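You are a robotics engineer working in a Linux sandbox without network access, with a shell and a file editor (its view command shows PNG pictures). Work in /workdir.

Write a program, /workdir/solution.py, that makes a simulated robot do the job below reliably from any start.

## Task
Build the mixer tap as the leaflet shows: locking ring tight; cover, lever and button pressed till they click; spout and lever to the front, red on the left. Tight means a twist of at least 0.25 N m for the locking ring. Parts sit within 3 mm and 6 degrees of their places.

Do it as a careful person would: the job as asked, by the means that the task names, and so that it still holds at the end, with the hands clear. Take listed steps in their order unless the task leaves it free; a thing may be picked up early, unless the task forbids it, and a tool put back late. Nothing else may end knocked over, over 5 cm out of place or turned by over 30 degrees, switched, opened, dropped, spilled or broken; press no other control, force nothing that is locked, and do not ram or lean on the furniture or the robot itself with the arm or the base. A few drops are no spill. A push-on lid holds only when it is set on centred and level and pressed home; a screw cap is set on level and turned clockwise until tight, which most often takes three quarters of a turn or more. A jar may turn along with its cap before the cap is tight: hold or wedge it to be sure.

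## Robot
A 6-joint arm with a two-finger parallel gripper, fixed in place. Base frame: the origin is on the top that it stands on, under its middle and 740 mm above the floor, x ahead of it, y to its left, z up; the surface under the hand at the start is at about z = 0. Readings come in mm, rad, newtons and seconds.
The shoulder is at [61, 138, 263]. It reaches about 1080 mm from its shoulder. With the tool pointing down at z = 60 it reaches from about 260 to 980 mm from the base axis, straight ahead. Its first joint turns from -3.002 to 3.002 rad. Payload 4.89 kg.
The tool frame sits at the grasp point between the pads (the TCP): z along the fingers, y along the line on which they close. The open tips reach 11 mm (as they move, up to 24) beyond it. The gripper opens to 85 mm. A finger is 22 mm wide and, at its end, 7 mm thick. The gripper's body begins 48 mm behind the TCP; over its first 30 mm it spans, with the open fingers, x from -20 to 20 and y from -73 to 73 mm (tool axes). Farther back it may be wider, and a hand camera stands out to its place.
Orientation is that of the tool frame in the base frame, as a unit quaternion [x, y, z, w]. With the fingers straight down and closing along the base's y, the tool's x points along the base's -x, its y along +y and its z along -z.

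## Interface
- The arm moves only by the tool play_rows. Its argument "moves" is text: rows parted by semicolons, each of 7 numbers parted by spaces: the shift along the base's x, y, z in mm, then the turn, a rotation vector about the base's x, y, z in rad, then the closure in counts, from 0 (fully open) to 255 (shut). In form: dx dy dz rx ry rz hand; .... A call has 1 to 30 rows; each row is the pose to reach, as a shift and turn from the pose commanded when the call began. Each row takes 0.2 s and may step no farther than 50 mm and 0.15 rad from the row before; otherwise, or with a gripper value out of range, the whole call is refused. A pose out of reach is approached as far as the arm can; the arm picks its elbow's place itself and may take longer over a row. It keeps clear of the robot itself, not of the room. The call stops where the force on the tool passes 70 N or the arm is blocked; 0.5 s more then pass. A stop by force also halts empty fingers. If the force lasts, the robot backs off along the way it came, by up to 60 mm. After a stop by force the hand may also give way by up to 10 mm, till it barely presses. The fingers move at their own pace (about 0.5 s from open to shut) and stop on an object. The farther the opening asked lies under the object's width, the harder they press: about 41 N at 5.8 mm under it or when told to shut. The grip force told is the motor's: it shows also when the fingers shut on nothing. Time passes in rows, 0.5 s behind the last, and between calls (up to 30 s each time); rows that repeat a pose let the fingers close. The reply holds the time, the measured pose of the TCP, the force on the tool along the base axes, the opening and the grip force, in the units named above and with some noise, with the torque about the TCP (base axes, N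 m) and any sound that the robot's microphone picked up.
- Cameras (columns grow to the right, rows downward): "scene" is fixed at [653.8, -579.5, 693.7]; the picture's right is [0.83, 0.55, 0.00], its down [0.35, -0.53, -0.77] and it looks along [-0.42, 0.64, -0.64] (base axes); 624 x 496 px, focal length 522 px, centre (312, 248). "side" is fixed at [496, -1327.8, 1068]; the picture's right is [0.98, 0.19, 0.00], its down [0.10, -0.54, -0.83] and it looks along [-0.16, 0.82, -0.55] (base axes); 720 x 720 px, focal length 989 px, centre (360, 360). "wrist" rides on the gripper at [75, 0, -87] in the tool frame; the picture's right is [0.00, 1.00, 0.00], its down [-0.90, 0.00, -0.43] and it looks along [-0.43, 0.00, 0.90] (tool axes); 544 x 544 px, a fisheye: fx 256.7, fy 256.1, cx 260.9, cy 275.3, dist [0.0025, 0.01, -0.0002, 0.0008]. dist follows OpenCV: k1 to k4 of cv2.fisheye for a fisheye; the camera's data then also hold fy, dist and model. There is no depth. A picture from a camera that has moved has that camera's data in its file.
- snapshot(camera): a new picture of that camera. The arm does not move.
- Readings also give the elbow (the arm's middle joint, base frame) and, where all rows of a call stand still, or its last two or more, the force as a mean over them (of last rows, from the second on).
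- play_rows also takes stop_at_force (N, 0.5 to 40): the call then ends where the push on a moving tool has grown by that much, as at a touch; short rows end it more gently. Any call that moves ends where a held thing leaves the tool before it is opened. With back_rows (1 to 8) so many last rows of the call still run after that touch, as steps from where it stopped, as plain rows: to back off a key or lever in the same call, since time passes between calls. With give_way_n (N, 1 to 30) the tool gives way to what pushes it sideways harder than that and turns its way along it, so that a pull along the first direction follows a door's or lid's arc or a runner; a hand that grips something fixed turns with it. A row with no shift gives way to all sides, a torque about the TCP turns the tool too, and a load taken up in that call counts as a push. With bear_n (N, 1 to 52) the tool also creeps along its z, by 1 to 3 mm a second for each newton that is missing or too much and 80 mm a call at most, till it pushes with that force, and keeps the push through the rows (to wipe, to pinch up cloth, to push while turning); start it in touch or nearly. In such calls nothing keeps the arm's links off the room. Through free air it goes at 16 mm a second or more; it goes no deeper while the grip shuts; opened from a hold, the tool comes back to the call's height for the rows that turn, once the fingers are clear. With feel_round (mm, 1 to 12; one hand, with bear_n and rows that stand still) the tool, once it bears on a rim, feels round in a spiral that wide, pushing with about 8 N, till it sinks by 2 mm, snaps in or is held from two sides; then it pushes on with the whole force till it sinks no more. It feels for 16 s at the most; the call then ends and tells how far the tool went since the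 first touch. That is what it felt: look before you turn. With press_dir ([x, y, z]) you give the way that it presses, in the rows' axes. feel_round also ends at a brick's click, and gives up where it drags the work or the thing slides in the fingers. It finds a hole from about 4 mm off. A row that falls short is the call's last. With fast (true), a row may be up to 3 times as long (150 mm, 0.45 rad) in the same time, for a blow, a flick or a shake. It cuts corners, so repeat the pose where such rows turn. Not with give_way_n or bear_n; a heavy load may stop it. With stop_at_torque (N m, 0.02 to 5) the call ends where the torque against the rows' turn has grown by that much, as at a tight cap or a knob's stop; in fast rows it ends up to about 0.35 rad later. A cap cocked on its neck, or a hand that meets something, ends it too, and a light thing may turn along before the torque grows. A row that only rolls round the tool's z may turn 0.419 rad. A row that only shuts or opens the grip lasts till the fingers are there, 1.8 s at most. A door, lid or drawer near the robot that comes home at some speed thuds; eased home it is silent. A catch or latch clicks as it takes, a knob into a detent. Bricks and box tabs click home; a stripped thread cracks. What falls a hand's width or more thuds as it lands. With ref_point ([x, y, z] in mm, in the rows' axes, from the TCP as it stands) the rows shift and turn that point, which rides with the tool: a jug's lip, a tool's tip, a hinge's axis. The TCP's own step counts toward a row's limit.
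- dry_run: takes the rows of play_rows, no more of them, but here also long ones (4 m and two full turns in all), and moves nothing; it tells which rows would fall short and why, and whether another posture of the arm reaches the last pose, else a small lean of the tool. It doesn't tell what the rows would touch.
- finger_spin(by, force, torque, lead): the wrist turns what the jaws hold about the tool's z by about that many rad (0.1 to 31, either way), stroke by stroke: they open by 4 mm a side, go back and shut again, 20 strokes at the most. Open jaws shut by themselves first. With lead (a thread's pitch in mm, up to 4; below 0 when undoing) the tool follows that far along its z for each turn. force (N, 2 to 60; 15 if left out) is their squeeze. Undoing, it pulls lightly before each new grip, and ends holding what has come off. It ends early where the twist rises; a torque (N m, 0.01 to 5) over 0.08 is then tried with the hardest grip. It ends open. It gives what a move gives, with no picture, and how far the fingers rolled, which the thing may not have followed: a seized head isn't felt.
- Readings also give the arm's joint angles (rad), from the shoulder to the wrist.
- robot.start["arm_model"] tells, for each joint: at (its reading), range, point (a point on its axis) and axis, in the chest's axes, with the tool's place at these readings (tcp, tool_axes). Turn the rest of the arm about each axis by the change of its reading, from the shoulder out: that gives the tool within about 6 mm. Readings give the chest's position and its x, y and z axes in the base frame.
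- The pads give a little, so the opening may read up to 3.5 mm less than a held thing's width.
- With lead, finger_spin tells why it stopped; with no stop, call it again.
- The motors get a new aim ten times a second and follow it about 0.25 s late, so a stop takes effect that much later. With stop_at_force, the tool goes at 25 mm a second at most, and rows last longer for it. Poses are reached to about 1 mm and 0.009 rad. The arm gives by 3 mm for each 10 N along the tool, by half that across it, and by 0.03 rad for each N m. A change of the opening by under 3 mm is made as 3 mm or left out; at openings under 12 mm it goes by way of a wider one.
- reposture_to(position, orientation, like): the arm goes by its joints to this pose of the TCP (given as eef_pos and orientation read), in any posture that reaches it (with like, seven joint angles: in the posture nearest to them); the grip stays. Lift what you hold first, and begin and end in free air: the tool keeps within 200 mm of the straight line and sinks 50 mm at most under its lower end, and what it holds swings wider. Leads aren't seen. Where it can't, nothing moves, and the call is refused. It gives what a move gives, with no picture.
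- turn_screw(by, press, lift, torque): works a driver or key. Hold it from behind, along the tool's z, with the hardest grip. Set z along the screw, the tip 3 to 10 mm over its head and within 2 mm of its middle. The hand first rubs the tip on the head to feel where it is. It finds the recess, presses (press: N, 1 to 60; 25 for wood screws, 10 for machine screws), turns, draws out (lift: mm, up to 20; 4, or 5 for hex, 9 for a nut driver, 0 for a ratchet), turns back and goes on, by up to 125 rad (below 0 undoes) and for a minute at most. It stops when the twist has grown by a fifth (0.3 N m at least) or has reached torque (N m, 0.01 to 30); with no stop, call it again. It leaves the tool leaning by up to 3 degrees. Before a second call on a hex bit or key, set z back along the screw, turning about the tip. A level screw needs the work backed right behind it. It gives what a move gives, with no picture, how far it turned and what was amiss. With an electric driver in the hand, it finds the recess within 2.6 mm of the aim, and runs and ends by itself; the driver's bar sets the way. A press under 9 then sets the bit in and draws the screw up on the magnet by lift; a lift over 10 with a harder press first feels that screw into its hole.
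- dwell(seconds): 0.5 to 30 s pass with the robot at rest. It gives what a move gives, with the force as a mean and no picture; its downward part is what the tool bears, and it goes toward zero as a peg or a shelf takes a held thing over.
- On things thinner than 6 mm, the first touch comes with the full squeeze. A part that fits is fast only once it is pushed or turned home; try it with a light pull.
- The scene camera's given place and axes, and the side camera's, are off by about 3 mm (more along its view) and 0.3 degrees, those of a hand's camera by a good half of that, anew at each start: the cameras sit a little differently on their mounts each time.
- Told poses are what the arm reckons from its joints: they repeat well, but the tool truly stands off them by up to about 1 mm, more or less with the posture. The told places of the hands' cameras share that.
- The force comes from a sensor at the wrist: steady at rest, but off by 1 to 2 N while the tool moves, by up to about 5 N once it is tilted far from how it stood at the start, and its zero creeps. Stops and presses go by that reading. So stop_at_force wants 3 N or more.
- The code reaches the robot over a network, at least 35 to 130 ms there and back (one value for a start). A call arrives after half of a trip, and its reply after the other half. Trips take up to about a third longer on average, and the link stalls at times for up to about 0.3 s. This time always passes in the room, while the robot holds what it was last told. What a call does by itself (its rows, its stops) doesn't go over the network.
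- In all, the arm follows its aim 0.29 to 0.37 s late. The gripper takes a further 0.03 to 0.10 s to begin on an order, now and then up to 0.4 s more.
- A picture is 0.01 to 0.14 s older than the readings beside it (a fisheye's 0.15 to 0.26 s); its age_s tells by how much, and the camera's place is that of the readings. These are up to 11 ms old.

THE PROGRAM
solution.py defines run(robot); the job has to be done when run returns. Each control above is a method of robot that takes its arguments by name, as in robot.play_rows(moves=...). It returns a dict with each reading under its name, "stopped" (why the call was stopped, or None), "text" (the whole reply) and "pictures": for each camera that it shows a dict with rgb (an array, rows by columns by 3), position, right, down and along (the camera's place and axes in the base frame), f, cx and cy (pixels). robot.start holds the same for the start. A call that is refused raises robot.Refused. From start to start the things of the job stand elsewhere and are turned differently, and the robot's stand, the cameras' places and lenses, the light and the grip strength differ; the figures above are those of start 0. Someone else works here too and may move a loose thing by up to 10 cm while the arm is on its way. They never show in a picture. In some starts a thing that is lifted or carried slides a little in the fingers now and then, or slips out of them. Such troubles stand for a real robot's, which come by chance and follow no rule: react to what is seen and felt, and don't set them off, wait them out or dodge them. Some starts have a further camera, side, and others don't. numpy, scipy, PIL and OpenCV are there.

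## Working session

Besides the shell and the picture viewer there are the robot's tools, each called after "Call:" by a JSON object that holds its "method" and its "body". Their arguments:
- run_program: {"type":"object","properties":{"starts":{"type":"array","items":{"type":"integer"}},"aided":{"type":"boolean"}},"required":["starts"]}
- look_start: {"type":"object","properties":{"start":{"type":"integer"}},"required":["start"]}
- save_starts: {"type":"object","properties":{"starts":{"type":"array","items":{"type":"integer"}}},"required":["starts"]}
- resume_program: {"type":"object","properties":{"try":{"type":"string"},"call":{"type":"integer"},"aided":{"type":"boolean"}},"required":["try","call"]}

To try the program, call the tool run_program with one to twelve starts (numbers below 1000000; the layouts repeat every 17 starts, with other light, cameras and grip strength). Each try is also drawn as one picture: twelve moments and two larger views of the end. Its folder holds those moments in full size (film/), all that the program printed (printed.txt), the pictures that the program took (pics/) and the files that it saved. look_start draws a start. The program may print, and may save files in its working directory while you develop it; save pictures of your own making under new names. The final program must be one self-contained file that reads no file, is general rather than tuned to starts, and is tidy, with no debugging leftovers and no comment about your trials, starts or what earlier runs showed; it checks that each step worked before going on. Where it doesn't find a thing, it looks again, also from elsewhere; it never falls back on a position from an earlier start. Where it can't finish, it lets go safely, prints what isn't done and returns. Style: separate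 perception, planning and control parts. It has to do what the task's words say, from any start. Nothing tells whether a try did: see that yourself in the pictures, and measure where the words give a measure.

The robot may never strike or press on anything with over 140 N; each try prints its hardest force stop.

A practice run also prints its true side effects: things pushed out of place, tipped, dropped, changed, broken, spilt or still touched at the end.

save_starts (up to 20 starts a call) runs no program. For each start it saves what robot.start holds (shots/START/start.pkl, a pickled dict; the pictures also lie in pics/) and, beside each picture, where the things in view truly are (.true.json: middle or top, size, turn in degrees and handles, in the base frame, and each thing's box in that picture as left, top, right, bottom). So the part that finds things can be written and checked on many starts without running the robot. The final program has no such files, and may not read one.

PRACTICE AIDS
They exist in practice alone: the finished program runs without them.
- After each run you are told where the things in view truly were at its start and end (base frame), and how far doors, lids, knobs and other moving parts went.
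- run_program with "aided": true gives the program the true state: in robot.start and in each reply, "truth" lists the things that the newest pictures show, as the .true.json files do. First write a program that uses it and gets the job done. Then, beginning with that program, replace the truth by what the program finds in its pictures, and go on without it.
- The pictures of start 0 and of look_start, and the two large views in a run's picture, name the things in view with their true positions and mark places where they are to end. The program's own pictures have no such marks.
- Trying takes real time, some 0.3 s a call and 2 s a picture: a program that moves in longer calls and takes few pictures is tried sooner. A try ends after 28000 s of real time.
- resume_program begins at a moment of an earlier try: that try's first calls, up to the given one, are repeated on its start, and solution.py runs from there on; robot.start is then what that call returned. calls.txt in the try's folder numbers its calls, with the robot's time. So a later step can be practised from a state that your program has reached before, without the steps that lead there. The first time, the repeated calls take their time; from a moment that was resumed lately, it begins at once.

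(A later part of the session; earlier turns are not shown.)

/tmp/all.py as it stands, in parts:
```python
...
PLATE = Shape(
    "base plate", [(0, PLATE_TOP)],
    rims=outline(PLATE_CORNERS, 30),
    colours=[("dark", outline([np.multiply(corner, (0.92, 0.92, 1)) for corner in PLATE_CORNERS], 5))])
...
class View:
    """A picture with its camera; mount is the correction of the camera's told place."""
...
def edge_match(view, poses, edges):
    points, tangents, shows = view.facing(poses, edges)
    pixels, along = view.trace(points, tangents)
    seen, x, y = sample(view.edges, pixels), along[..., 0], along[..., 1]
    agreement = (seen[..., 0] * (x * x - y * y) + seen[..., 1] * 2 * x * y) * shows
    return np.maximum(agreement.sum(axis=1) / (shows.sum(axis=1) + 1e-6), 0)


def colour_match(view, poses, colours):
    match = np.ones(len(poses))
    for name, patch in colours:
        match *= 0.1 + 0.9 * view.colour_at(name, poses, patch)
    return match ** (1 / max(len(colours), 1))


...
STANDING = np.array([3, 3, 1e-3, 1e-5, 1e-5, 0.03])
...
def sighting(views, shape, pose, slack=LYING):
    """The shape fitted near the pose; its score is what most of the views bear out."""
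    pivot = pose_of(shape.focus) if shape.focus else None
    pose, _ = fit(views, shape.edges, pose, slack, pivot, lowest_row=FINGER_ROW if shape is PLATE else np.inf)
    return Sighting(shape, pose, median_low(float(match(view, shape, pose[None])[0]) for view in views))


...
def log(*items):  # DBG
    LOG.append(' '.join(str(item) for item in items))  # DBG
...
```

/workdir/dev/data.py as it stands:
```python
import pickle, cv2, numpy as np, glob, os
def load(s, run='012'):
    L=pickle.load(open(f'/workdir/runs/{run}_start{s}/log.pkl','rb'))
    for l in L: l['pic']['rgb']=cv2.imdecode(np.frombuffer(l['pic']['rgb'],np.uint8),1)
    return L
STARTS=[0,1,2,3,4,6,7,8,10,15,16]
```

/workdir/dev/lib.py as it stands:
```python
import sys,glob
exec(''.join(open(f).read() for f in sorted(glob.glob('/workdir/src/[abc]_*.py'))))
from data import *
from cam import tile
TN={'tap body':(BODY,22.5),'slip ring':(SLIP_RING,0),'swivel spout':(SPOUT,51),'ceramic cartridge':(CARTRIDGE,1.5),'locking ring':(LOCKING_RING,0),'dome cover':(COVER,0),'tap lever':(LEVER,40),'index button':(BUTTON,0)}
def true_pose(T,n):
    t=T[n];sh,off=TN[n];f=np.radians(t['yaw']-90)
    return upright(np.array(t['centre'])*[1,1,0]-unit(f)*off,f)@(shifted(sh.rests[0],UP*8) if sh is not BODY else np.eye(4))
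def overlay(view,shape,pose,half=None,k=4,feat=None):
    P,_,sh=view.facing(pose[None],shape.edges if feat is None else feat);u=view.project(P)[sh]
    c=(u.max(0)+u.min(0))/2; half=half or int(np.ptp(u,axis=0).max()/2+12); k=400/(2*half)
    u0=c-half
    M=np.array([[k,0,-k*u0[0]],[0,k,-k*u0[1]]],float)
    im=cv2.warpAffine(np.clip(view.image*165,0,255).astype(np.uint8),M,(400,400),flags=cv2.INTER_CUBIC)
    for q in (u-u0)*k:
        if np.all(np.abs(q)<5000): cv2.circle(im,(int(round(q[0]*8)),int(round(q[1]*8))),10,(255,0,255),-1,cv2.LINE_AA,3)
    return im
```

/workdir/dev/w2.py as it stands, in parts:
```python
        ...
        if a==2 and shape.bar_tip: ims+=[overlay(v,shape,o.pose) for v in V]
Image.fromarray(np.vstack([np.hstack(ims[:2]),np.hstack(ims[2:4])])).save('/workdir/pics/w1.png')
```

Call:
{"method": "run_program", "body": {"starts": [36,39,40,41,42,43,44,45,46,47,48,49], "aided": true}}

```text
start 36: the program ran to its end; ended at 460 s after 272 calls; force stops 0; side effects: none; picture: runs/043_start36/film.png
truly, at the start (base frame, mm): slip ring middle [227.0, 401.0, 19.0], turned -88.0 degrees; swivel spout middle [315.0, 280.0, 35.0], turned -88.0 degrees; ceramic cartridge middle [313.0, 342.0, 44.0], turned -160.0 degrees; locking ring middle [326.0, -96.0, 21.0], turned 51.0 degrees; dome cover middle [422.0, -276.0, 23.0], turned -34.0 degrees; tap lever middle [368.0, -178.0, 30.0], turned 93.0 degrees; index button middle [253.0, -308.0, 16.0], turned -6.0 degrees; leaflet middle [561.0, 84.0, 133.0], turned -91.0 degrees; tap body middle [331.0, 80.0, 53.0], turned -90.0 degrees; lever board middle [320.0, -205.0, 11.0], turned -90.0 degrees
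truly, at the end (base frame, mm): slip ring middle [354.0, 79.0, 39.0], turned -136.0 degrees; swivel spout middle [302.0, 80.0, 70.0], turned -91.0 degrees; ceramic cartridge middle [352.0, 80.0, 111.0], turned -90.0 degrees; locking ring middle [353.0, 80.0, 108.0], turned 75.0 degrees; dome cover middle [353.0, 80.0, 111.0], turned -62.0 degrees; tap lever middle [313.0, 80.0, 153.0], turned -91.0 degrees; index button middle [353.0, 80.0, 160.0], turned -90.0 degrees; tap body middle [331.0, 80.0, 53.0], turned -90.0 degrees; leaflet middle [561.0, 84.0, 133.0], turned -91.0 degrees; spout board middle [289.0, 339.0, 19.0], turned -88.0 degrees; lever board middle [320.0, -205.0, 11.0], turned -90.0 degrees
Trying again: the fingers met something beside the cover.
The tap is built.

start 39: the program ran to its end; ended at 484 s after 253 calls; force stops 0; side effects: none; picture: runs/043_start39/film.png
truly, at the start (base frame, mm): slip ring middle [214.0, 328.0, 19.0], turned -101.0 degrees; swivel spout middle [270.0, 188.0, 35.0], turned -101.0 degrees; ceramic cartridge middle [343.0, 247.0, 44.0], turned 175.0 degrees; locking ring middle [346.0, -258.0, 21.0], turned -86.0 degrees; dome cover middle [255.0, -411.0, 23.0], turned -14.0 degrees; tap lever middle [385.0, -347.0, 30.0], turned 104.0 degrees; index button middle [394.0, -270.0, 16.0], turned 93.0 degrees; leaflet middle [552.0, 0.0, 133.0], turned -90.0 degrees; tap body middle [331.0, -20.0, 53.0], turned -90.0 degrees
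truly, at the end (base frame, mm): slip ring middle [354.0, -20.0, 39.0], turned -143.0 degrees; swivel spout middle [302.0, -20.0, 70.0], turned -91.0 degrees; ceramic cartridge middle [352.0, -20.0, 111.0], turned -90.0 degrees; locking ring middle [353.0, -20.0, 108.0], turned -47.0 degrees; dome cover middle [353.0, -20.0, 111.0], turned 62.0 degrees; tap lever middle [313.0, -20.0, 153.0], turned -90.0 degrees; index button middle [353.0, -20.0, 160.0], turned -89.0 degrees; tap body middle [331.0, -20.0, 53.0], turned -90.0 degrees; leaflet middle [552.0, 0.0, 133.0], turned -90.0 degrees; spout board middle [259.0, 252.0, 19.0], turned -101.0 degrees; lever board middle [296.0, -331.0, 11.0], turned -86.0 degrees
The tap is built.

start 40: the program ran to its end; ended at 468 s after 280 calls; force stops 0; side effects: none; picture: runs/043_start40/film.png
truly, at the start (base frame, mm): slip ring middle [848.0, -214.0, 19.0], turned -168.0 degrees; swivel spout middle [744.0, -322.0, 35.0], turned -167.0 degrees; ceramic cartridge middle [820.0, -290.0, 44.0], turned -68.0 degrees; locking ring middle [304.0, -221.0, 21.0], turned -137.0 degrees; dome cover middle [257.0, -389.0, 23.0], turned -74.0 degrees; tap lever middle [134.0, -322.0, 30.0], turned -23.0 degrees; index button middle [238.0, -214.0, 16.0], turned 77.0 degrees; tap body middle [480.0, -330.0, 53.0], turned -180.0 degrees
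truly, at the end (base frame, mm): slip ring middle [481.0, -353.0, 39.0], turned 160.0 degrees; swivel spout middle [480.0, -302.0, 70.0], turned 179.0 degrees; ceramic cartridge middle [480.0, -352.0, 111.0], turned 179.0 degrees; locking ring middle [480.0, -353.0, 108.0], turned -177.0 degrees; dome cover middle [480.0, -353.0, 111.0], turned -87.0 degrees; tap lever middle [480.0, -314.0, 153.0], turned 180.0 degrees; index button middle [480.0, -354.0, 160.0], turned -179.0 degrees; tap body middle [480.0, -331.0, 53.0], turned 180.0 degrees; leaflet middle [479.0, -558.0, 133.0], turned -180.0 degrees; lever board middle [195.0, -320.0, 11.0], turned -180.0 degrees; spout board middle [798.0, -287.0, 19.0], turned -168.0 degrees
The tap is built.

start 41: the program ran to its end; ended at 447 s after 235 calls; force stops 0; side effects: none; picture: runs/043_start41/film.png
truly, at the start (base frame, mm): slip ring middle [223.0, 462.0, 19.0], turned -113.0 degrees; swivel spout middle [251.0, 315.0, 35.0], turned -113.0 degrees; ceramic cartridge middle [356.0, 343.0, 44.0], turned -36.0 degrees; locking ring middle [354.0, -147.0, 21.0], turned -86.0 degrees; dome cover middle [234.0, -233.0, 23.0], turned 69.0 degrees; tap lever middle [364.0, -296.0, 30.0], turned 88.0 degrees; index button middle [299.0, -171.0, 16.0], turned 160.0 degrees; leaflet middle [558.0, 38.0, 133.0], turned -92.0 degrees; tap body middle [331.0, 80.0, 53.0], turned -90.0 degrees; lever board middle [304.0, -244.0, 11.0], turned -95.0 degrees
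truly, at the end (base frame, mm): slip ring middle [353.0, 79.0, 39.0], turned 179.0 degrees; swivel spout middle [302.0, 81.0, 70.0], turned -92.0 degrees; ceramic cartridge middle [352.0, 80.0, 111.0], turned -90.0 degrees; locking ring middle [353.0, 80.0, 108.0], turned -74.0 degrees; dome cover middle [353.0, 80.0, 111.0], turned 144.0 degrees; tap lever middle [313.0, 81.0, 153.0], turned -91.0 degrees; index button middle [353.0, 80.0, 160.0], turned -90.0 degrees; tap body middle [331.0, 80.0, 53.0], turned -90.0 degrees; leaflet middle [558.0, 38.0, 133.0], turned -92.0 degrees; spout board middle [252.0, 379.0, 19.0], turned -113.0 degrees; lever board middle [304.0, -244.0, 11.0], turned -95.0 degrees
The tap is built.

start 42: the program ran to its end; ended at 469 s after 254 calls; force stops 0; side effects: none; picture: runs/043_start42/film.png
truly, at the start (base frame, mm): slip ring middle [832.0, -216.0, 19.0], turned 167.0 degrees; swivel spout middle [692.0, -269.0, 35.0], turned 167.0 degrees; ceramic cartridge middle [845.0, -301.0, 44.0], turned 88.0 degrees; locking ring middle [148.0, -252.0, 21.0], turned -10.0 degrees; dome cover middle [236.0, -256.0, 23.0], turned 20.0 degrees; tap lever middle [118.0, -347.0, 30.0], turned 97.0 degrees; index button middle [210.0, -323.0, 16.0], turned -116.0 degrees; tap body middle [480.0, -330.0, 53.0], turned -180.0 degrees; leaflet middle [449.0, -536.0, 133.0], turned -177.0 degrees; lever board middle [198.0, -284.0, 11.0], turned -176.0 degrees
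truly, at the end (base frame, mm): slip ring middle [480.0, -354.0, 39.0], turned 120.0 degrees; swivel spout middle [481.0, -302.0, 70.0], turned 179.0 degrees; ceramic cartridge middle [480.0, -352.0, 111.0], turned 180.0 degrees; locking ring middle [480.0, -353.0, 108.0], turned -29.0 degrees; dome cover middle [480.0, -353.0, 111.0], turned 10.0 degrees; tap lever middle [481.0, -314.0, 153.0], turned 179.0 degrees; index button middle [480.0, -354.0, 160.0], turned 180.0 degrees; tap body middle [480.0, -331.0, 53.0], turned 180.0 degrees; leaflet middle [449.0, -536.0, 133.0], turned -177.0 degrees; spout board middle [755.0, -260.0, 19.0], turned 167.0 degrees; lever board middle [198.0, -284.0, 11.0], turned -176.0 degrees
The tap is built.

start 43: the program ran to its end; ended at 449 s after 245 calls; force stops 0; side effects: none; picture: runs/043_start43/film.png
truly, at the start (base frame, mm): slip ring middle [231.0, 856.0, 19.0], turned -104.0 degrees; swivel spout middle [281.0, 714.0, 35.0], turned -104.0 degrees; ceramic cartridge middle [227.0, 793.0, 44.0], turned -13.0 degrees; locking ring middle [389.0, 302.0, 21.0], turned 99.0 degrees; dome cover middle [397.0, 90.0, 23.0], turned 17.0 degrees; tap lever middle [316.0, 103.0, 30.0], turned -2.0 degrees; index button middle [405.0, 180.0, 16.0], turned 143.0 degrees; leaflet middle [554.0, 481.0, 133.0], turned -89.0 degrees; tap body middle [331.0, 480.0, 53.0], turned -90.0 degrees; lever board middle [309.0, 200.0, 11.0], turned -92.0 degrees
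truly, at the end (base frame, mm): slip ring middle [354.0, 479.0, 39.0], turned 164.0 degrees; swivel spout middle [303.0, 480.0, 70.0], turned -92.0 degrees; ceramic cartridge middle [352.0, 480.0, 111.0], turned -90.0 degrees; locking ring middle [354.0, 479.0, 108.0], turned 68.0 degrees; dome cover middle [354.0, 479.0, 111.0], turned 23.0 degrees; tap lever middle [314.0, 480.0, 153.0], turned -90.0 degrees; index button middle [354.0, 480.0, 160.0], turned -89.0 degrees; tap body middle [331.0, 479.0, 53.0], turned -90.0 degrees; leaflet middle [554.0, 481.0, 133.0], turned -89.0 degrees; lever board middle [309.0, 200.0, 11.0], turned -92.0 degrees; spout board middle [274.0, 778.0, 19.0], turned -104.0 degrees
The tap is built.

start 44: the program ran to its end; ended at 490 s after 259 calls; force stops 0; side effects: none; picture: runs/043_start44/film.png
truly, at the start (base frame, mm): slip ring middle [240.0, 418.0, 19.0], turned -104.0 degrees; swivel spout middle [291.0, 277.0, 35.0], turned -104.0 degrees; ceramic cartridge middle [357.0, 343.0, 44.0], turned 136.0 degrees; locking ring middle [322.0, -113.0, 21.0], turned 3.0 degrees; dome cover middle [407.0, -217.0, 23.0], turned 0.0 degrees; tap lever middle [379.0, -324.0, 30.0], turned 58.0 degrees; index button middle [321.0, -234.0, 16.0], turned 152.0 degrees; leaflet middle [551.0, 83.0, 133.0], turned -90.0 degrees; spout board middle [283.0, 341.0, 19.0], turned -104.0 degrees; tap body middle [331.0, 80.0, 53.0], turned -90.0 degrees
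truly, at the end (base frame, mm): slip ring middle [354.0, 80.0, 39.0], turned -156.0 degrees; swivel spout middle [302.0, 80.0, 70.0], turned -91.0 degrees; ceramic cartridge middle [352.0, 80.0, 111.0], turned -90.0 degrees; locking ring middle [353.0, 80.0, 108.0], turned 27.0 degrees; dome cover middle [353.0, 80.0, 111.0], turned -21.0 degrees; tap lever middle [313.0, 80.0, 153.0], turned -90.0 degrees; index button middle [353.0, 80.0, 160.0], turned -90.0 degrees; tap body middle [330.0, 80.0, 53.0], turned -90.0 degrees; leaflet middle [551.0, 83.0, 133.0], turned -90.0 degrees; spout board middle [283.0, 341.0, 19.0], turned -104.0 degrees; lever board middle [299.0, -200.0, 11.0], turned -93.0 degrees
Trying again: the fingers met something beside the spout.
The tap is built.

start 45: the program ran to its end; ended at 499 s after 254 calls; force stops 0; side effects: none; picture: runs/043_start45/film.png
truly, at the start (base frame, mm): slip ring middle [235.0, 315.0, 19.0], turned -84.0 degrees; swivel spout middle [330.0, 200.0, 35.0], turned -84.0 degrees; ceramic cartridge middle [305.0, 276.0, 44.0], turned -133.0 degrees; locking ring middle [381.0, -287.0, 21.0], turned 25.0 degrees; dome cover middle [285.0, -306.0, 23.0], turned 64.0 degrees; tap lever middle [345.0, -390.0, 30.0], turned -87.0 degrees; index button middle [235.0, -387.0, 16.0], turned -119.0 degrees; leaflet middle [558.0, -24.0, 133.0], turned -91.0 degrees; spout board middle [301.0, 257.0, 19.0], turned -84.0 degrees; tap body middle [331.0, -20.0, 53.0], turned -90.0 degrees
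truly, at the end (base frame, mm): slip ring middle [353.0, -21.0, 39.0], turned -96.0 degrees; swivel spout middle [301.0, -19.0, 70.0], turned -91.0 degrees; ceramic cartridge middle [351.0, -20.0, 111.0], turned -89.0 degrees; locking ring middle [352.0, -20.0, 108.0], turned 39.0 degrees; dome cover middle [352.0, -20.0, 111.0], turned 135.0 degrees; tap lever middle [312.0, -20.0, 153.0], turned -90.0 degrees; index button middle [352.0, -20.0, 160.0], turned -91.0 degrees; tap body middle [330.0, -20.0, 53.0], turned -90.0 degrees; leaflet middle [558.0, -24.0, 133.0], turned -91.0 degrees; spout board middle [301.0, 257.0, 19.0], turned -84.0 degrees; lever board middle [311.0, -312.0, 11.0], turned -87.0 degrees
Trying again: the spout was not lifted.
The tap is built.

start 46: the program ran to its end; ended at 458 s after 241 calls; force stops 0; side effects: none; picture: runs/043_start46/film.png
truly, at the start (base frame, mm): slip ring middle [245.0, 264.0, 19.0], turned -96.0 degrees; swivel spout middle [316.0, 131.0, 35.0], turned -95.0 degrees; ceramic cartridge middle [363.0, 209.0, 44.0], turned -21.0 degrees; locking ring middle [291.0, -370.0, 21.0], turned -15.0 degrees; dome cover middle [231.0, -510.0, 23.0], turned 98.0 degrees; tap lever middle [350.0, -485.0, 30.0], turned -90.0 degrees; index button middle [387.0, -427.0, 16.0], turned 160.0 degrees; leaflet middle [552.0, -120.0, 133.0], turned -90.0 degrees; spout board middle [299.0, 193.0, 19.0], turned -96.0 degrees; tap body middle [330.0, -120.0, 53.0], turned -90.0 degrees
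truly, at the end (base frame, mm): slip ring middle [353.0, -119.0, 39.0], turned -131.0 degrees; swivel spout middle [302.0, -119.0, 70.0], turned -90.0 degrees; ceramic cartridge middle [351.0, -119.0, 111.0], turned -90.0 degrees; locking ring middle [353.0, -119.0, 108.0], turned 38.0 degrees; dome cover middle [353.0, -119.0, 111.0], turned -143.0 degrees; tap lever middle [313.0, -118.0, 153.0], turned -91.0 degrees; index button middle [353.0, -119.0, 160.0], turned -89.0 degrees; tap body middle [330.0, -119.0, 53.0], turned -89.0 degrees; leaflet middle [552.0, -120.0, 133.0], turned -90.0 degrees; lever board middle [320.0, -405.0, 11.0], turned -90.0 degrees; spout board middle [299.0, 193.0, 19.0], turned -95.0 degrees
The tap is built.

start 47: the program ran to its end; ended at 564 s after 293 calls; force stops 0; side effects: none; picture: runs/043_start47/film.png
truly, at the start (base frame, mm): slip ring middle [-6.0, 321.0, 19.0], turned -49.0 degrees; swivel spout middle [138.0, 279.0, 35.0], turned -49.0 degrees; ceramic cartridge middle [89.0, 441.0, 44.0], turned 136.0 degrees; locking ring middle [496.0, 10.0, 21.0], turned 53.0 degrees; dome cover middle [470.0, -131.0, 23.0], turned -173.0 degrees; tap lever middle [562.0, -103.0, 30.0], turned -133.0 degrees; index button middle [412.0, -67.0, 16.0], turned -89.0 degrees; spout board middle [82.0, 310.0, 19.0], turned -49.0 degrees
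truly, at the end (base frame, mm): slip ring middle [335.0, 165.0, 39.0], turned -69.0 degrees; swivel spout middle [297.0, 131.0, 70.0], turned -48.0 degrees; ceramic cartridge middle [333.0, 165.0, 111.0], turned -44.0 degrees; locking ring middle [334.0, 165.0, 108.0], turned 86.0 degrees; dome cover middle [334.0, 165.0, 111.0], turned -134.0 degrees; tap lever middle [306.0, 137.0, 153.0], turned -44.0 degrees; index button middle [334.0, 166.0, 160.0], turned -44.0 degrees; tap body middle [319.0, 149.0, 53.0], turned -45.0 degrees; spout board middle [82.0, 310.0, 19.0], turned -49.0 degrees; leaflet middle [522.0, 250.0, 133.0], turned -39.0 degrees; lever board middle [486.0, -97.0, 11.0], turned -38.0 degrees
Stopped: the spout may sit askew. Not done: the last check.

start 48: the program ran to its end; ended at 472 s after 238 calls; force stops 0; side effects: none; picture: runs/043_start48/film.png
truly, at the start (base frame, mm): slip ring middle [779.0, -245.0, 19.0], turned -179.0 degrees; swivel spout middle [656.0, -330.0, 35.0], turned -179.0 degrees; ceramic cartridge middle [720.0, -320.0, 44.0], turned -84.0 degrees; locking ring middle [275.0, -398.0, 21.0], turned 123.0 degrees; dome cover middle [260.0, -239.0, 23.0], turned -18.0 degrees; tap lever middle [148.0, -393.0, 30.0], turned -37.0 degrees; index button middle [287.0, -311.0, 16.0], turned -69.0 degrees; tap body middle [480.0, -330.0, 53.0], turned -180.0 degrees; lever board middle [188.0, -316.0, 11.0], turned -180.0 degrees; leaflet middle [480.0, -552.0, 133.0], turned -180.0 degrees; spout board middle [715.0, -306.0, 19.0], turned -179.0 degrees
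truly, at the end (base frame, mm): slip ring middle [479.0, -353.0, 39.0], turned 89.0 degrees; swivel spout middle [480.0, -302.0, 70.0], turned 179.0 degrees; ceramic cartridge middle [479.0, -352.0, 111.0], turned -179.0 degrees; locking ring middle [479.0, -353.0, 108.0], turned 104.0 degrees; dome cover middle [479.0, -353.0, 111.0], turned -34.0 degrees; tap lever middle [479.0, -313.0, 153.0], turned -179.0 degrees; index button middle [480.0, -353.0, 160.0], turned 178.0 degrees; tap body middle [480.0, -330.0, 53.0], turned 180.0 degrees; leaflet middle [480.0, -552.0, 133.0], turned -180.0 degrees; spout board middle [715.0, -306.0, 19.0], turned -179.0 degrees; lever board middle [188.0, -316.0, 11.0], turned -180.0 degrees
The tap is built.

start 49: the program ran to its end; ended at 686 s after 468 calls; force stops 0; side effects: none; picture: runs/043_start49/film.png
truly, at the start (base frame, mm): slip ring middle [253.0, 525.0, 19.0], turned -89.0 degrees; swivel spout middle [339.0, 402.0, 35.0], turned -88.0 degrees; ceramic cartridge middle [291.0, 463.0, 44.0], turned 71.0 degrees; locking ring middle [236.0, -90.0, 21.0], turned -143.0 degrees; dome cover middle [364.0, -104.0, 23.0], turned -178.0 degrees; tap lever middle [373.0, -197.0, 30.0], turned 98.0 degrees; index button middle [429.0, -93.0, 16.0], turned -135.0 degrees; spout board middle [315.0, 461.0, 19.0], turned -89.0 degrees; tap body middle [331.0, 180.0, 53.0], turned -90.0 degrees
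truly, at the end (base frame, mm): slip ring middle [353.0, 180.0, 39.0], turned 157.0 degrees; swivel spout middle [302.0, 181.0, 70.0], turned -91.0 degrees; ceramic cartridge middle [352.0, 180.0, 111.0], turned -90.0 degrees; locking ring middle [353.0, 180.0, 108.0], turned -150.0 degrees; dome cover middle [353.0, 180.0, 111.0], turned -135.0 degrees; tap lever middle [313.0, 180.0, 153.0], turned -90.0 degrees; index button middle [429.0, -93.0, 16.0], turned -135.0 degrees; lever board middle [320.0, -105.0, 11.0], turned -90.0 degrees
truly, parts that move: dehumidifier key slides from 0 (shut) to 3 (open) mm: -0 at the start, -0 to -0 on the way, -0 at the end
Trying again: the fingers did not close on the locking ring.
Stopped: the button is nowhere to be seen. Not done: button.
```

```bash
cd /workdir; python3 dev/sum.py 043 36 44 45 47 49 | cut -c1-260; sed -n '/STEP button/,$p' runs/043_start49/log.txt | grep -v '^      ' | cut -c1-190 | head -24; grep '^survey' runs/043_start49/log.txt
```

```text
== 36 
  slip: k0.65(0.1 -1.1 0.1 p-0.1 y0.1) L0.2 
  spou: k0.71(0.8 -0.0 0.5 p0.1 y0.9) L0.8 T0.0 
  cart: k0.60(0.5 -1.0 0.6 p-0.2 y0.0) L-0.6 T-0.5 
  lock: lean11 k0.80(0.7 -1.2 0.6 p0.0 y0.0) L-0.0 rolled 17.5 True T-0.6 
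  cove: !!fingers met something beside the cover. 
  cove: k0.63(0.1 -0.8 0.2 p0.1 y0.0) L0.1 T0.3 <snap> LEFT@z148.8 P1 
  leve: k0.73(0.0 -1.0 -0.3 p-0.1 y-0.9) L0.5 T0.9 <snap> P1 
  butt: k0.74(-1.0 -1.0 -0.7 p-0.0 y0.4) L5.1 <snap> F-0.3 swing spout 0.69 -1.0 swing button 0.88 1.0
== 44 
  slip: k0.64(0.3 1.1 0.2 p-0.1 y-0.0) L0.3 
  spou: !!fingers met something beside the spout. 
  spou: k0.69(0.6 0.2 0.7 p0.3 y-0.3) L0.8 T0.4 
  cart: k0.64(-1.4 0.1 -0.9 p-0.1 y-0.0) L1.1 T0.1 
  lock: k0.71(0.0 0.5 0.0 p0.1 y0.0) L0.5 rolled 17.6 True T0.2 
  cove: k0.65(0.4 0.4 0.5 p0.1 y-0.0) L0.0 T0.8 <snap> LEFT@z149.6 P1 
  leve: PLATE(0.5,70.0) k0.69(-0.3 1.0 -0.3 p-0.1 y-0.1) PLATE(1.0,-68.0) k0.71(0.3 -1.2 0.1 p0.1 y-0.1) PLATE(1.0,68.4) k0.72(0.4 1.2 -0.0 p0.0 y0.1) PLATE(0.2,-69.4) k0.71(0.1 -0.7 -0.2 p0.1 y-0.2) L13.6 F0.9 T1.5 <snap> P1 
  butt: k0.73(-0.7 0.9 -0.5 p-0.0 y-0.1) L4.7 F-0.1 <snap> swing spout 0.69 -0.3 swing button 0.88 -0.1
== 45 
  slip: k0.55(-0.5 -1.2 -0.4 p-0.0 y0.1) L-0.1 
  spou: LEFT@z116. !!spout was not lifted. 
  spou: S k0.71(0.5 -0.5 0.4 p0.1 y0.7) L0.6 T0.3 
  cart: s0.52 k0.52(1.2 -1.0 1.2 p-0.2 y0.0) L30.2 F2.8 T-0.1 
  lock: k0.69(0.4 -1.2 0.3 p0.1 y0.0) L0.6 rolled 23.4 True T0.1 
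  cove: SLID0.61>0.36(-0.3 -0.9 5.1 p-1.0 y0.0) L-1.7 T0.8 <snap> LEFT@z149.2 P1 
  leve: k0.81(-0.7 -1.1 -0.5 p-0.3 y-0.0) L0.6 T1.2 <snap> P1 
  butt: k0.72(-0.5 -1.3 -0.4 p0.0 y-0.9) L3.8 <snap> F-0.5 swing spout 0.72 0.2 swing button 0.88 -0.5
== 47 
  slip: k0.65(-0.1 0.2 -0.2 p-0.2 y-0.0) L0.2 
  spou: k0.71(0.0 -0.6 0.1 p0.0 y0.2) L3.2 F2.1 T0.4 
  cart: k0.59(0.4 0.4 0.4 p-0.1 y-0.1) L2.8 F3.4 T-0.2 
  lock: SLID0.78>0.50(0.3 0.3 5.0 p1.0 y0.0) L0.7 rolled 17.6 True T-0.1 
  cove: k0.66(0.0 0.7 0.1 p0.1 y0.0) L2.8 F0.1 T0.3 <snap> LEFT@z149. P1 
  leve: s0.01 S k0.73(-0.9 0.2 -0.6 p-0.0 y0.0) L0.9 T1.0 <snap> P1 
  butt: k0.73(-0.6 0.6 -0.5 p-0.0 y0.6) L5.5 <snap> F-0.6 swing spout 0.78 -3.8 swing button 0.89 0.2 swing spout 0.78 -3.4 swing button 0.89 0.4 swing spout 0.81 -3.7 swing button 0.89 0.6 swing spout 0.79 -3.7 swing button 0.88 0.4
== 49 
  slip: k0.70(0.2 0.5 0.1 p-0.2 y-0.0) L0.1 
  spou: k0.66(0.3 0.1 0.3 p-0.1 y0.9) L1.4 T0.1 
  cart: k0.60(0.6 1.0 0.5 p-0.1 y-0.1) L-0.7 T-0.4 
  lock: lean23 !!fingers did not close on the locking ring. 
  lock: lean23 k0.76(0.5 0.4 0.2 p-0.0 y0.2) L0.4 rolled 17.2 True T-0.2 
  cove: k0.71(0.1 0.3 0.2 p0.1 y-0.0) L23.1 F-7.8 T0.5 <snap> P1 
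  leve: k0.77(-0.0 -0.3 0.2 p-0.1 y0.1) L0.1 T1.0 <snap> P1 
  butt: S S S s0.31 MOVED(-14.4,2.7) s0.31 MOVED(-14.5,2.8) s0.06 s0.04 MOVED(2.5,10.2) S s0.09 MOVED(-3.9,9.7) S S S s0.00 MOVED(-8.7,-2.1) S S S s0.01 MOVED(10.0,0.6) s0.15 MOVED(26.1,-23.8) s0.10 s0.00 MOVED(-4.1,9.5) S s0.00 s0.01 MOVED(12.0,5.7) s0.01 MOV
STEP button
   TRUTH tap lever [312.0, 181.0, 187.0] -> [313.0, 180.0, 153.0] yaw -90.0 -90.0 tilt 0
   search button [303. 471.  -0.] []
   search button [ 303. -109.    0.] []
   search button [293. 181.  -0.] [([302, 186, 19], 90, 0.49), ([399, 178, 17], 83, 0.41)]
   spot button 0.31 [288.8 189.1   4.2] tilt 90.6 [0.31, 0.32] [-14.4 2.7 -15.0 | -0.2 0.1 9.5]
   spot button 0.31 [288.7 189.2   3.6] tilt 90.7 [0.32, 0.31, 0.02] [-14.5 2.8 -15.7 | -0.4 0.2 9.7]
   spot button 0.06 [303.9 181.8  20.2] tilt 90.1 [0.06, 0.11, 0.06, 0.01] [1.7 -4.6 1.0 | 0.3 -0.3 -0.4]
   spot button 0.04 [401.9 188.7  15.3] tilt 87.2 [0.04, 0.09] [2.5 10.2 -2.2 | -0.4 4.0 -0.5]
   search button [183. 331.  -0.] [([269, 197, 17], 89, 0.4)]
   spot button 0.09 [270.7 200.6  34.3] tilt 89.3 [0.09, 0.33] [-3.9 9.7 17.5 | 0.2 -0.1 89.6]
   search button [183.  31.   0.] []
   search button [313. 611.  -0.] []
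   search button [ 313. -249.    0.] [([270, -425, 16], 169, 0.41)]
   spot button 0.00 [ 261.2 -427.5   16.3] tilt 168.7 [0.16, 0.0] [-8.7 -2.1 0.3 | -0.1 -0.0 -0.0]
   search button [303. 471.  -0.] []
   search button [ 303. -109.    0.] []
   search button [293. 181.  -0.] [([398, 198, 14], 74, 0.41), ([219, 202, 17], 90, 0.39), ([387, 137, 16], 90, 0.32)]
   spot button 0.01 [407.8 199.2  17. ] tilt 74.0 [0.01, 0.03] [10.0 0.6 2.9 | 0.5 -0.0 -0.8]
   spot button 0.15 [245.  178.1  -7.3] tilt 101.2 [0.15, 0.32] [26.1 -23.8 -25.9 | -10.9 0.1 0.6]
   spot button 0.10 [220.8 195.4  22.5] tilt 90.0 [0.03, 0.2, 0.1] [2.1 -6.5 5.1 | 0.4 0.2 -0.6]
   spot button 0.00 [382.9 146.1  16. ] tilt 90.0 [0.0, 0.0] [-4.1 9.5 0.1 | 0.0 0.0 -0.0]
   search button [183. 331.  -0.] [([267, 198, 16], 101, 0.42), ([316, 137, 17], 59, 0.39), ([266, 199, 19], 73, 0.32)]
   spot button 0.00 [314.3 140.4  16.7] tilt 58.8 [0.0, 0.0] [-1.8 3.7 0.1 | -0.3 -0.2 -0.1]
survey {'slip ring': ([252, 526, 24], 0.91), 'spout': ([388, 404, 60], 0.89), 'locking ring': ([235, -91, 33], 0.85), 'cartridge': ([289, 465, 80], 0.84), 'cover': ([363, -104, 38], 0.82), 'lever': ([332, -200, 38], 0.63)}
```

```bash
cd /workdir && sed -n '/STEP lever/,/STEP button/p' runs/043_start44/log.txt | grep 'plate\|TRUTH tap body\|hand' | cut -c1-130; echo; sed -n '/swing button/,$p' runs/043_start47/log.txt | sed -n 2,9p | cut -c1-230; echo; sed -n '/STEP locking/,/STEP cover/p' runs/043_start49/log.txt | grep -v picture | sed -n 5,18p | cut -c1-150; python3 - <<'EOF'
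import json,glob
for f in sorted(glob.glob('/workdir/shots/*/**/*.true.json',recursive=True))[:3]:
    d=json.load(open(f)); d=d if isinstance(d,list) else d.get('things',d)
    for t in d:
        if t['name']=='leaflet': print(f,t)
EOF
```

```text
   plate 0.27 [0.5 70.0 -0.0 | 0.0 -0.0 -1.3]
   hand lever kept 0.69 [-0.3 1.0 -0.3 | 0.0 -0.1 -0.1] slid 0.68 [-0.2 0.6 -0.6 | 0.0 -0.6 0.4]
   plate 0.27 [1.0 -68.0 0.0 | -0.0 -0.0 1.3]
   hand lever kept 0.71 [0.3 -1.2 0.1 | -0.1 0.1 -0.1] slid 0.71 [-0.1 -0.7 -0.0 | -0.0 -0.9 -0.0]
   plate 0.27 [1.0 68.4 -0.0 | 0.0 -0.0 -1.4]
   hand lever kept 0.72 [0.4 1.2 -0.0 | -0.1 0.0 0.1] slid 0.71 [-0.0 0.8 0.1 | -0.1 -0.2 -0.1]
   plate 0.27 [0.2 -69.4 0.0 | -0.0 0.0 0.5]
   hand lever kept 0.71 [0.1 -0.7 -0.2 | -0.1 0.1 -0.2] slid 0.71 [0.2 -0.8 -0.1 | -0.1 0.6 -0.2]

      t479 [258.9 192.5 145.3] F[-0.6  0.4  0.5] w0.0 
      t482 [273.5 168.6  91.9] F[-0.4  1.   1.5] w0.0 
      t483 [273.5 168.7  92. ] F[-0.2  0.7  1.3] w0.0 
      t484 [274.7 157.4  92.4] F[-0.7  1.5  0.3] w0.0 out of reach, approached as far as the arm can: row 5 (row 5: the arm would meet the robot's body; short by 4.0 mm and 0.07 rad)
      t485 [274.7 157.5  92.4] F[-0.5  1.2  0. ] w0.0 
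      t487 [255.  178.8 144.4] F[0.1 0.9 0.2] w0.0 
      t491 [304.5 173.5 214.2] F[ 0.1  0.  -0.4] w85.1 
      t494 [333.6 166.6 227.7] F[-0.2  0.  -0.2] w85.1 

   spot locking ring 0.85 [235.7 -89.8  34.4] tilt 1.4 [0.85, 0.89] [0.4 0.7 1.5 | 0.9 1.5 2.4]
   grip yaw 105 lean 23 room 22.7
      t169 [237.5 -95.5  99.5] F[ 0.  -0.9  0.4] w85.1 
   above 0.86 last 0.86 [235.3 -89.5  31.4] tilt 1.0 [-0.4 0.3 -3.0 | -1.4 -1.0 -5.6]
   settled 0.86 [0.1 -0.1 1.6 | 0.9 -0.3 -0.0]
      t170 [236.9 -95.5  67.6] F[ 0.2 -0.8  0.3] w63.2 
      t172 [237.  -96.2  52.6] F[ 0.5 -1.   0.3] w63.2 out of reach, approached as far as the arm can: row 7 (row 7: the arm would meet the robot's bo
      t174 [237.1 -96.4  53.7] F[ 0.1 -0.8  0.1] w63.2 
      t175 [237.8 -97.2  57.6] F[ 3.5 -1.  12.5] w41.3 
Trying again: the fingers did not close on the locking ring.
      t177 [237.8 -97.   57.7] F[ 0.3 -0.9  0.1] w53.6 
      t178 [236.8 -96.2  93.1] F[ 0.2 -0.7  0.1] w53.6 
STEP locking ring
      t180 [ 292.  -182.3  102.7] F[0.3 0.1 0. ] w85.1 
/workdir/shots/0/pics/000_scene.true.json {'name': 'leaflet', 'centre': [417.0, 368.0, 133.0], 'size': [420.0, 193.0, 265.0], 'yaw': -46.0, 'tilt': 0, 'foot_top_z': [0.0, 265.0], 'box': [384, 67, 567, 294]}
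/workdir/shots/0/pics/000_side.true.json {'name': 'leaflet', 'centre': [417.0, 368.0, 133.0], 'size': [420.0, 193.0, 265.0], 'yaw': -46.0, 'tilt': 0, 'foot_top_z': [0.0, 265.0], 'box': [386, 180, 595, 411]}
/workdir/shots/0/pics/000_wrist.true.json {'name': 'leaflet', 'centre': [417.0, 368.0, 133.0], 'size': [420.0, 193.0, 265.0], 'yaw': -46.0, 'tilt': 0, 'foot_top_z': [0.0, 265.0], 'box': [269, 14, 554, 392]}
```

```bash
cd /workdir/dev && cat > w4.py <<'EOF'
from lib import *
from PIL import Image
L=load(44,'043')
R=[r for r in L if r['tag']=='hand' and r['shape']=='lever']
body=[r for r in L if r['tag']=='seated'][-1]['body']
ims=[]
for r in R[:2]:
    v=View(r['pic'],r['mount']); s=sighting([v],PLATE,body,STANDING)
    print(s.score, edge_match(v,s.pose[None],PLATE.rims), colour_match(v,s.pose[None],PLATE.colours))
    ims.append(cv2.resize(overlay(v,PLATE,s.pose,half=200),(550,550)))
Image.fromarray(np.hstack(ims)).save('/workdir/pics/w1.png')
EOF
python3 w4.py; cd ..; grep -h 'plate' runs/043_start*/log.txt runs/023_start*/log.txt | awk '{print int($2*10)/10}' | sort | uniq -c
```

```text
0.25991050276369904 [0.32441578] [0.80116481]
0.264166377699074 [0.34841569] [0.75819312]
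      2 0
      8 0.2
      2 0.3
     42 0.4
    114 0.5
     42 0.6
```

View /workdir/pics/w1.png

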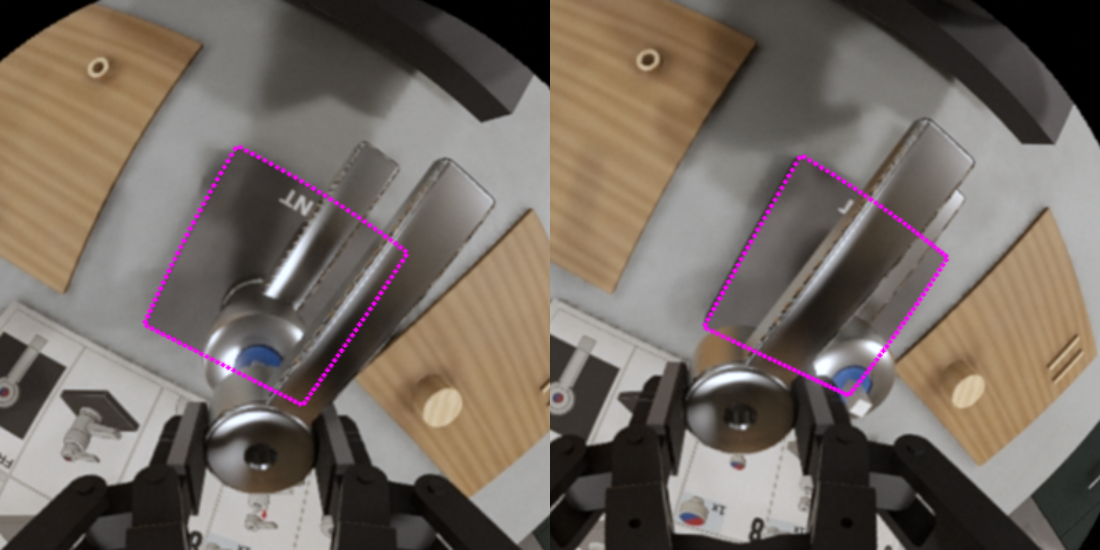

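```bash
cd /workdir && grep -l 'TRUTH tap body' runs/*/log.txt; grep -h 'TRUTH tap body' runs/0[0-24]*/log.txt | cut -c1-120; for f in runs/043_start*/log.txt runs/023_start*/log.txt; do awk -v f=$f '/^STEP/{s=$2} /^   plate/{if($2<0.4)print f,s,$0}' $f; done | cut -c1-130;  grep -h 'grip yaw' -B8 runs/043_start*/log.txt runs/023_start*/log.txt | awk '/spot/{s=$2} /grip yaw/{if(s=="lever")printf "%s ",$3}'
```

```text
runs/023_start37/log.txt
runs/037_start33/log.txt
   TRUTH tap body [283.0, 184.0, 53.0] -> [280.0, 185.0, 53.0] yaw -45.0 -44.0 tilt 0
runs/043_start44/log.txt lever    plate 0.27 [0.5 70.0 -0.0 | 0.0 -0.0 -1.3]
runs/043_start44/log.txt lever    plate 0.27 [1.0 -68.0 0.0 | -0.0 -0.0 1.3]
runs/043_start44/log.txt lever    plate 0.27 [1.0 68.4 -0.0 | 0.0 -0.0 -1.4]
runs/043_start44/log.txt lever    plate 0.27 [0.2 -69.4 0.0 | -0.0 0.0 0.5]
runs/043_start46/log.txt lever    plate 0.26 [51.9 71.8 0.0 | -0.0 0.0 -0.4]
runs/043_start46/log.txt lever    plate 0.39 [-53.1 -72.4 -0.0 | -0.0 -0.0 0.5]
runs/043_start46/log.txt lever    plate 0.24 [1.2 0.0 -0.0 | 0.0 0.0 0.0]
runs/023_start20/log.txt lever    plate 0.28 [0.3 0.0 0.0 | -0.0 0.0 0.1]
runs/023_start20/log.txt lever    plate 0.27 [0.3 -0.3 0.0 | -0.0 0.0 0.1]
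runs/023_start37/log.txt lever    plate 0.34 [-0.1 -0.0 0.0 | -0.0 -0.0 0.1]
0 0 -15 30 0 0 0 30 0 -30 0 0 0 -30 -30 -30 -150 15 0 0 0 0 0 0 0 0 -30 15 
```

```bash
cd /workdir/dev && python3 - <<'EOF'
from data import *
import glob
for d in sorted(glob.glob('/workdir/runs/0[24]3_start*')):
    run,s=d.split('/')[-1].split('_start')
    if run not in('023','043'): continue
    L=pickle.load(open(d+'/log.pkl','rb')); out=[]
    for r in L:
        T=r['truth']
        if r['tag'] in('hand','seated') and 'swivel spout' in T and 'tap body' in T and r['shape']!='slip ring':
            out.append('%s%+.0f'%(r['shape'][:3],(T['swivel spout']['yaw']-T['tap body']['yaw']+180)%360-180))
    print(run,s,' '.join(out))
EOF
sed -n '/STEP spout/,/STEP cart/p' ../runs/043_start47/log.txt | grep -v picture | tail -22 | cut -c1-170
```

```text
023 20 spo+0 car-1 loc-1 cov-2 lev-2 but-2 but-2 but-2
023 21 spo-1 car-1 loc-1 cov-1 lev-1 but-1 but-1 but-1
023 22 spo-1 car+0 loc+0 cov-1 lev-1 but-1 but-1 but-1
023 28 spo+0 car+0 loc+0 cov-1 lev-1 but-1 but-1 but-1
023 29 spo-1 car+0 loc+0 cov-1 lev-1 but-1 but-1 but-1
023 33 spo+0 car+0 loc+0 cov-1 lev-1 but-1 but-1 but-1
023 34 spo+0 car+0 loc+0 cov-1 lev-1 but-1 but-1 but-1
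023 35 spo+0 car-1 loc-1 cov-1 lev-1 but-1 but-1 but-1
023 37 spo+0 car+0 loc+0 cov-1 lev-1 but-1 but-1 but-1
023 38 spo-1 car+0 loc+0 cov-2 lev-2 but-2 but-2 but-2
043 36 spo+0 car+0 loc+0 cov-1 lev-1 but-1 but-1 but-1
043 39 spo+0 car+1 loc+1 cov-1 lev-1 but-1 but-1 but-1
043 40 spo+0 car+0 loc+0 cov-1 lev-1 but-1 but-1 but-1
043 41 spo-1 car-1 loc-1 cov-2 lev-2 but-2 but-2 but-2
043 42 spo+0 car+0 loc+0 cov-1 lev-1 but-1 but-1 but-1
043 43 spo+0 car-1 loc-1 cov-2 lev-2 but-2 but-2 but-2
043 44 spo+0 car+0 loc+0 cov-1 lev-1 lev-1 lev-1 lev-1 but-1 but-1 but-1
043 45 spo+0 car+0 loc+0 cov-1 lev-1 but-1 but-1 but-1
043 46 spo+0 car+1 loc+0 cov-1 lev-1 lev-1 lev-1 but-1 but-1 but-1
043 47 spo+0 car-3 loc-2 cov-3 lev-3 but-3 but-3 but-3 but-3 but-3 but-3 but-3 but-3 but-3
043 48 spo+0 car+0 loc+0 cov-1 lev-1 but-1 but-1 but-1
043 49 spo-1 car+0 loc+0 cov-1 lev-1
      t85 [175.3 311.4  71.2] F[-0.8 -0.1  3.8] w52.9 
      t86 [176.7 313.7  73.6] F[-0.2 -0.1 -3.5] w52.9 
      t89 [176.6 313.4 155.4] F[-0.4 -0.1 -2.3] w52.9 
      t92 [334.1 165.2 183.8] F[ 0.   0.1 -2.6] w52.9 
   TRUTH swivel spout [138.0, 279.0, 35.0] -> [298.0, 129.0, 151.0] yaw -49.0 -45.0 tilt 0
   plate 0.57 [-0.1 0.3 0.0 | 0.0 0.0 0.1]
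   hand spout kept 0.71 [0.0 -0.6 0.1 | 0.2 0.0 0.2] slid 0.71 [-0.0 -0.5 0.3 | 0.1 0.1 0.2]
      t94 [334.1 165.2 188.6] F[ 0.4  0.  -3.2] w52.9 
      t95 [333.6 165.  172.4] F[ 0.2  0.2 -1.9] w52.9 
   aim off [-0.32  0.07] goal z 104.2
      t102 [334.  165.3 107.4] F[-0.1 -0.4 -2.5] w52.9 stopped in row 29: FORCE; 's line, as far along as the tool got
   lowered gap 3.2
      t110 [334.4 166.1 106.3] F[-0.8 -0.2 -2. ] w52.9 the tool went since the first touch: [0.2, 0.8, -0.6] / stopped in row 6: it sank and bears again, or is held from 
   felt gap 2.1
      t111 [334.4 166.1 106.3] F[-0.8 -0.3  0.6] w65.1 
      t112 [333.8 166.2 130.7] F[-0.1 -0.1 -0.3] w65.1 
      t113 [334.8 165.4 130.9] F[-0.3 -0.4 -0.6] w45.3 
      t114 [334.8 165.4 130.9] F[-0.2  0.1 -0.5] w45.3 
      t117 [335.5 165.5 117. ] F[0.5 0.6 2.7] w45.5 stopped in row 11: FORCE; 's line, as far along as the tool got
   top gap 0.4
      t118 [334.1 165.  141.4] F[ 0.   0.5 -0.7] w45.3 
STEP cartridge
```

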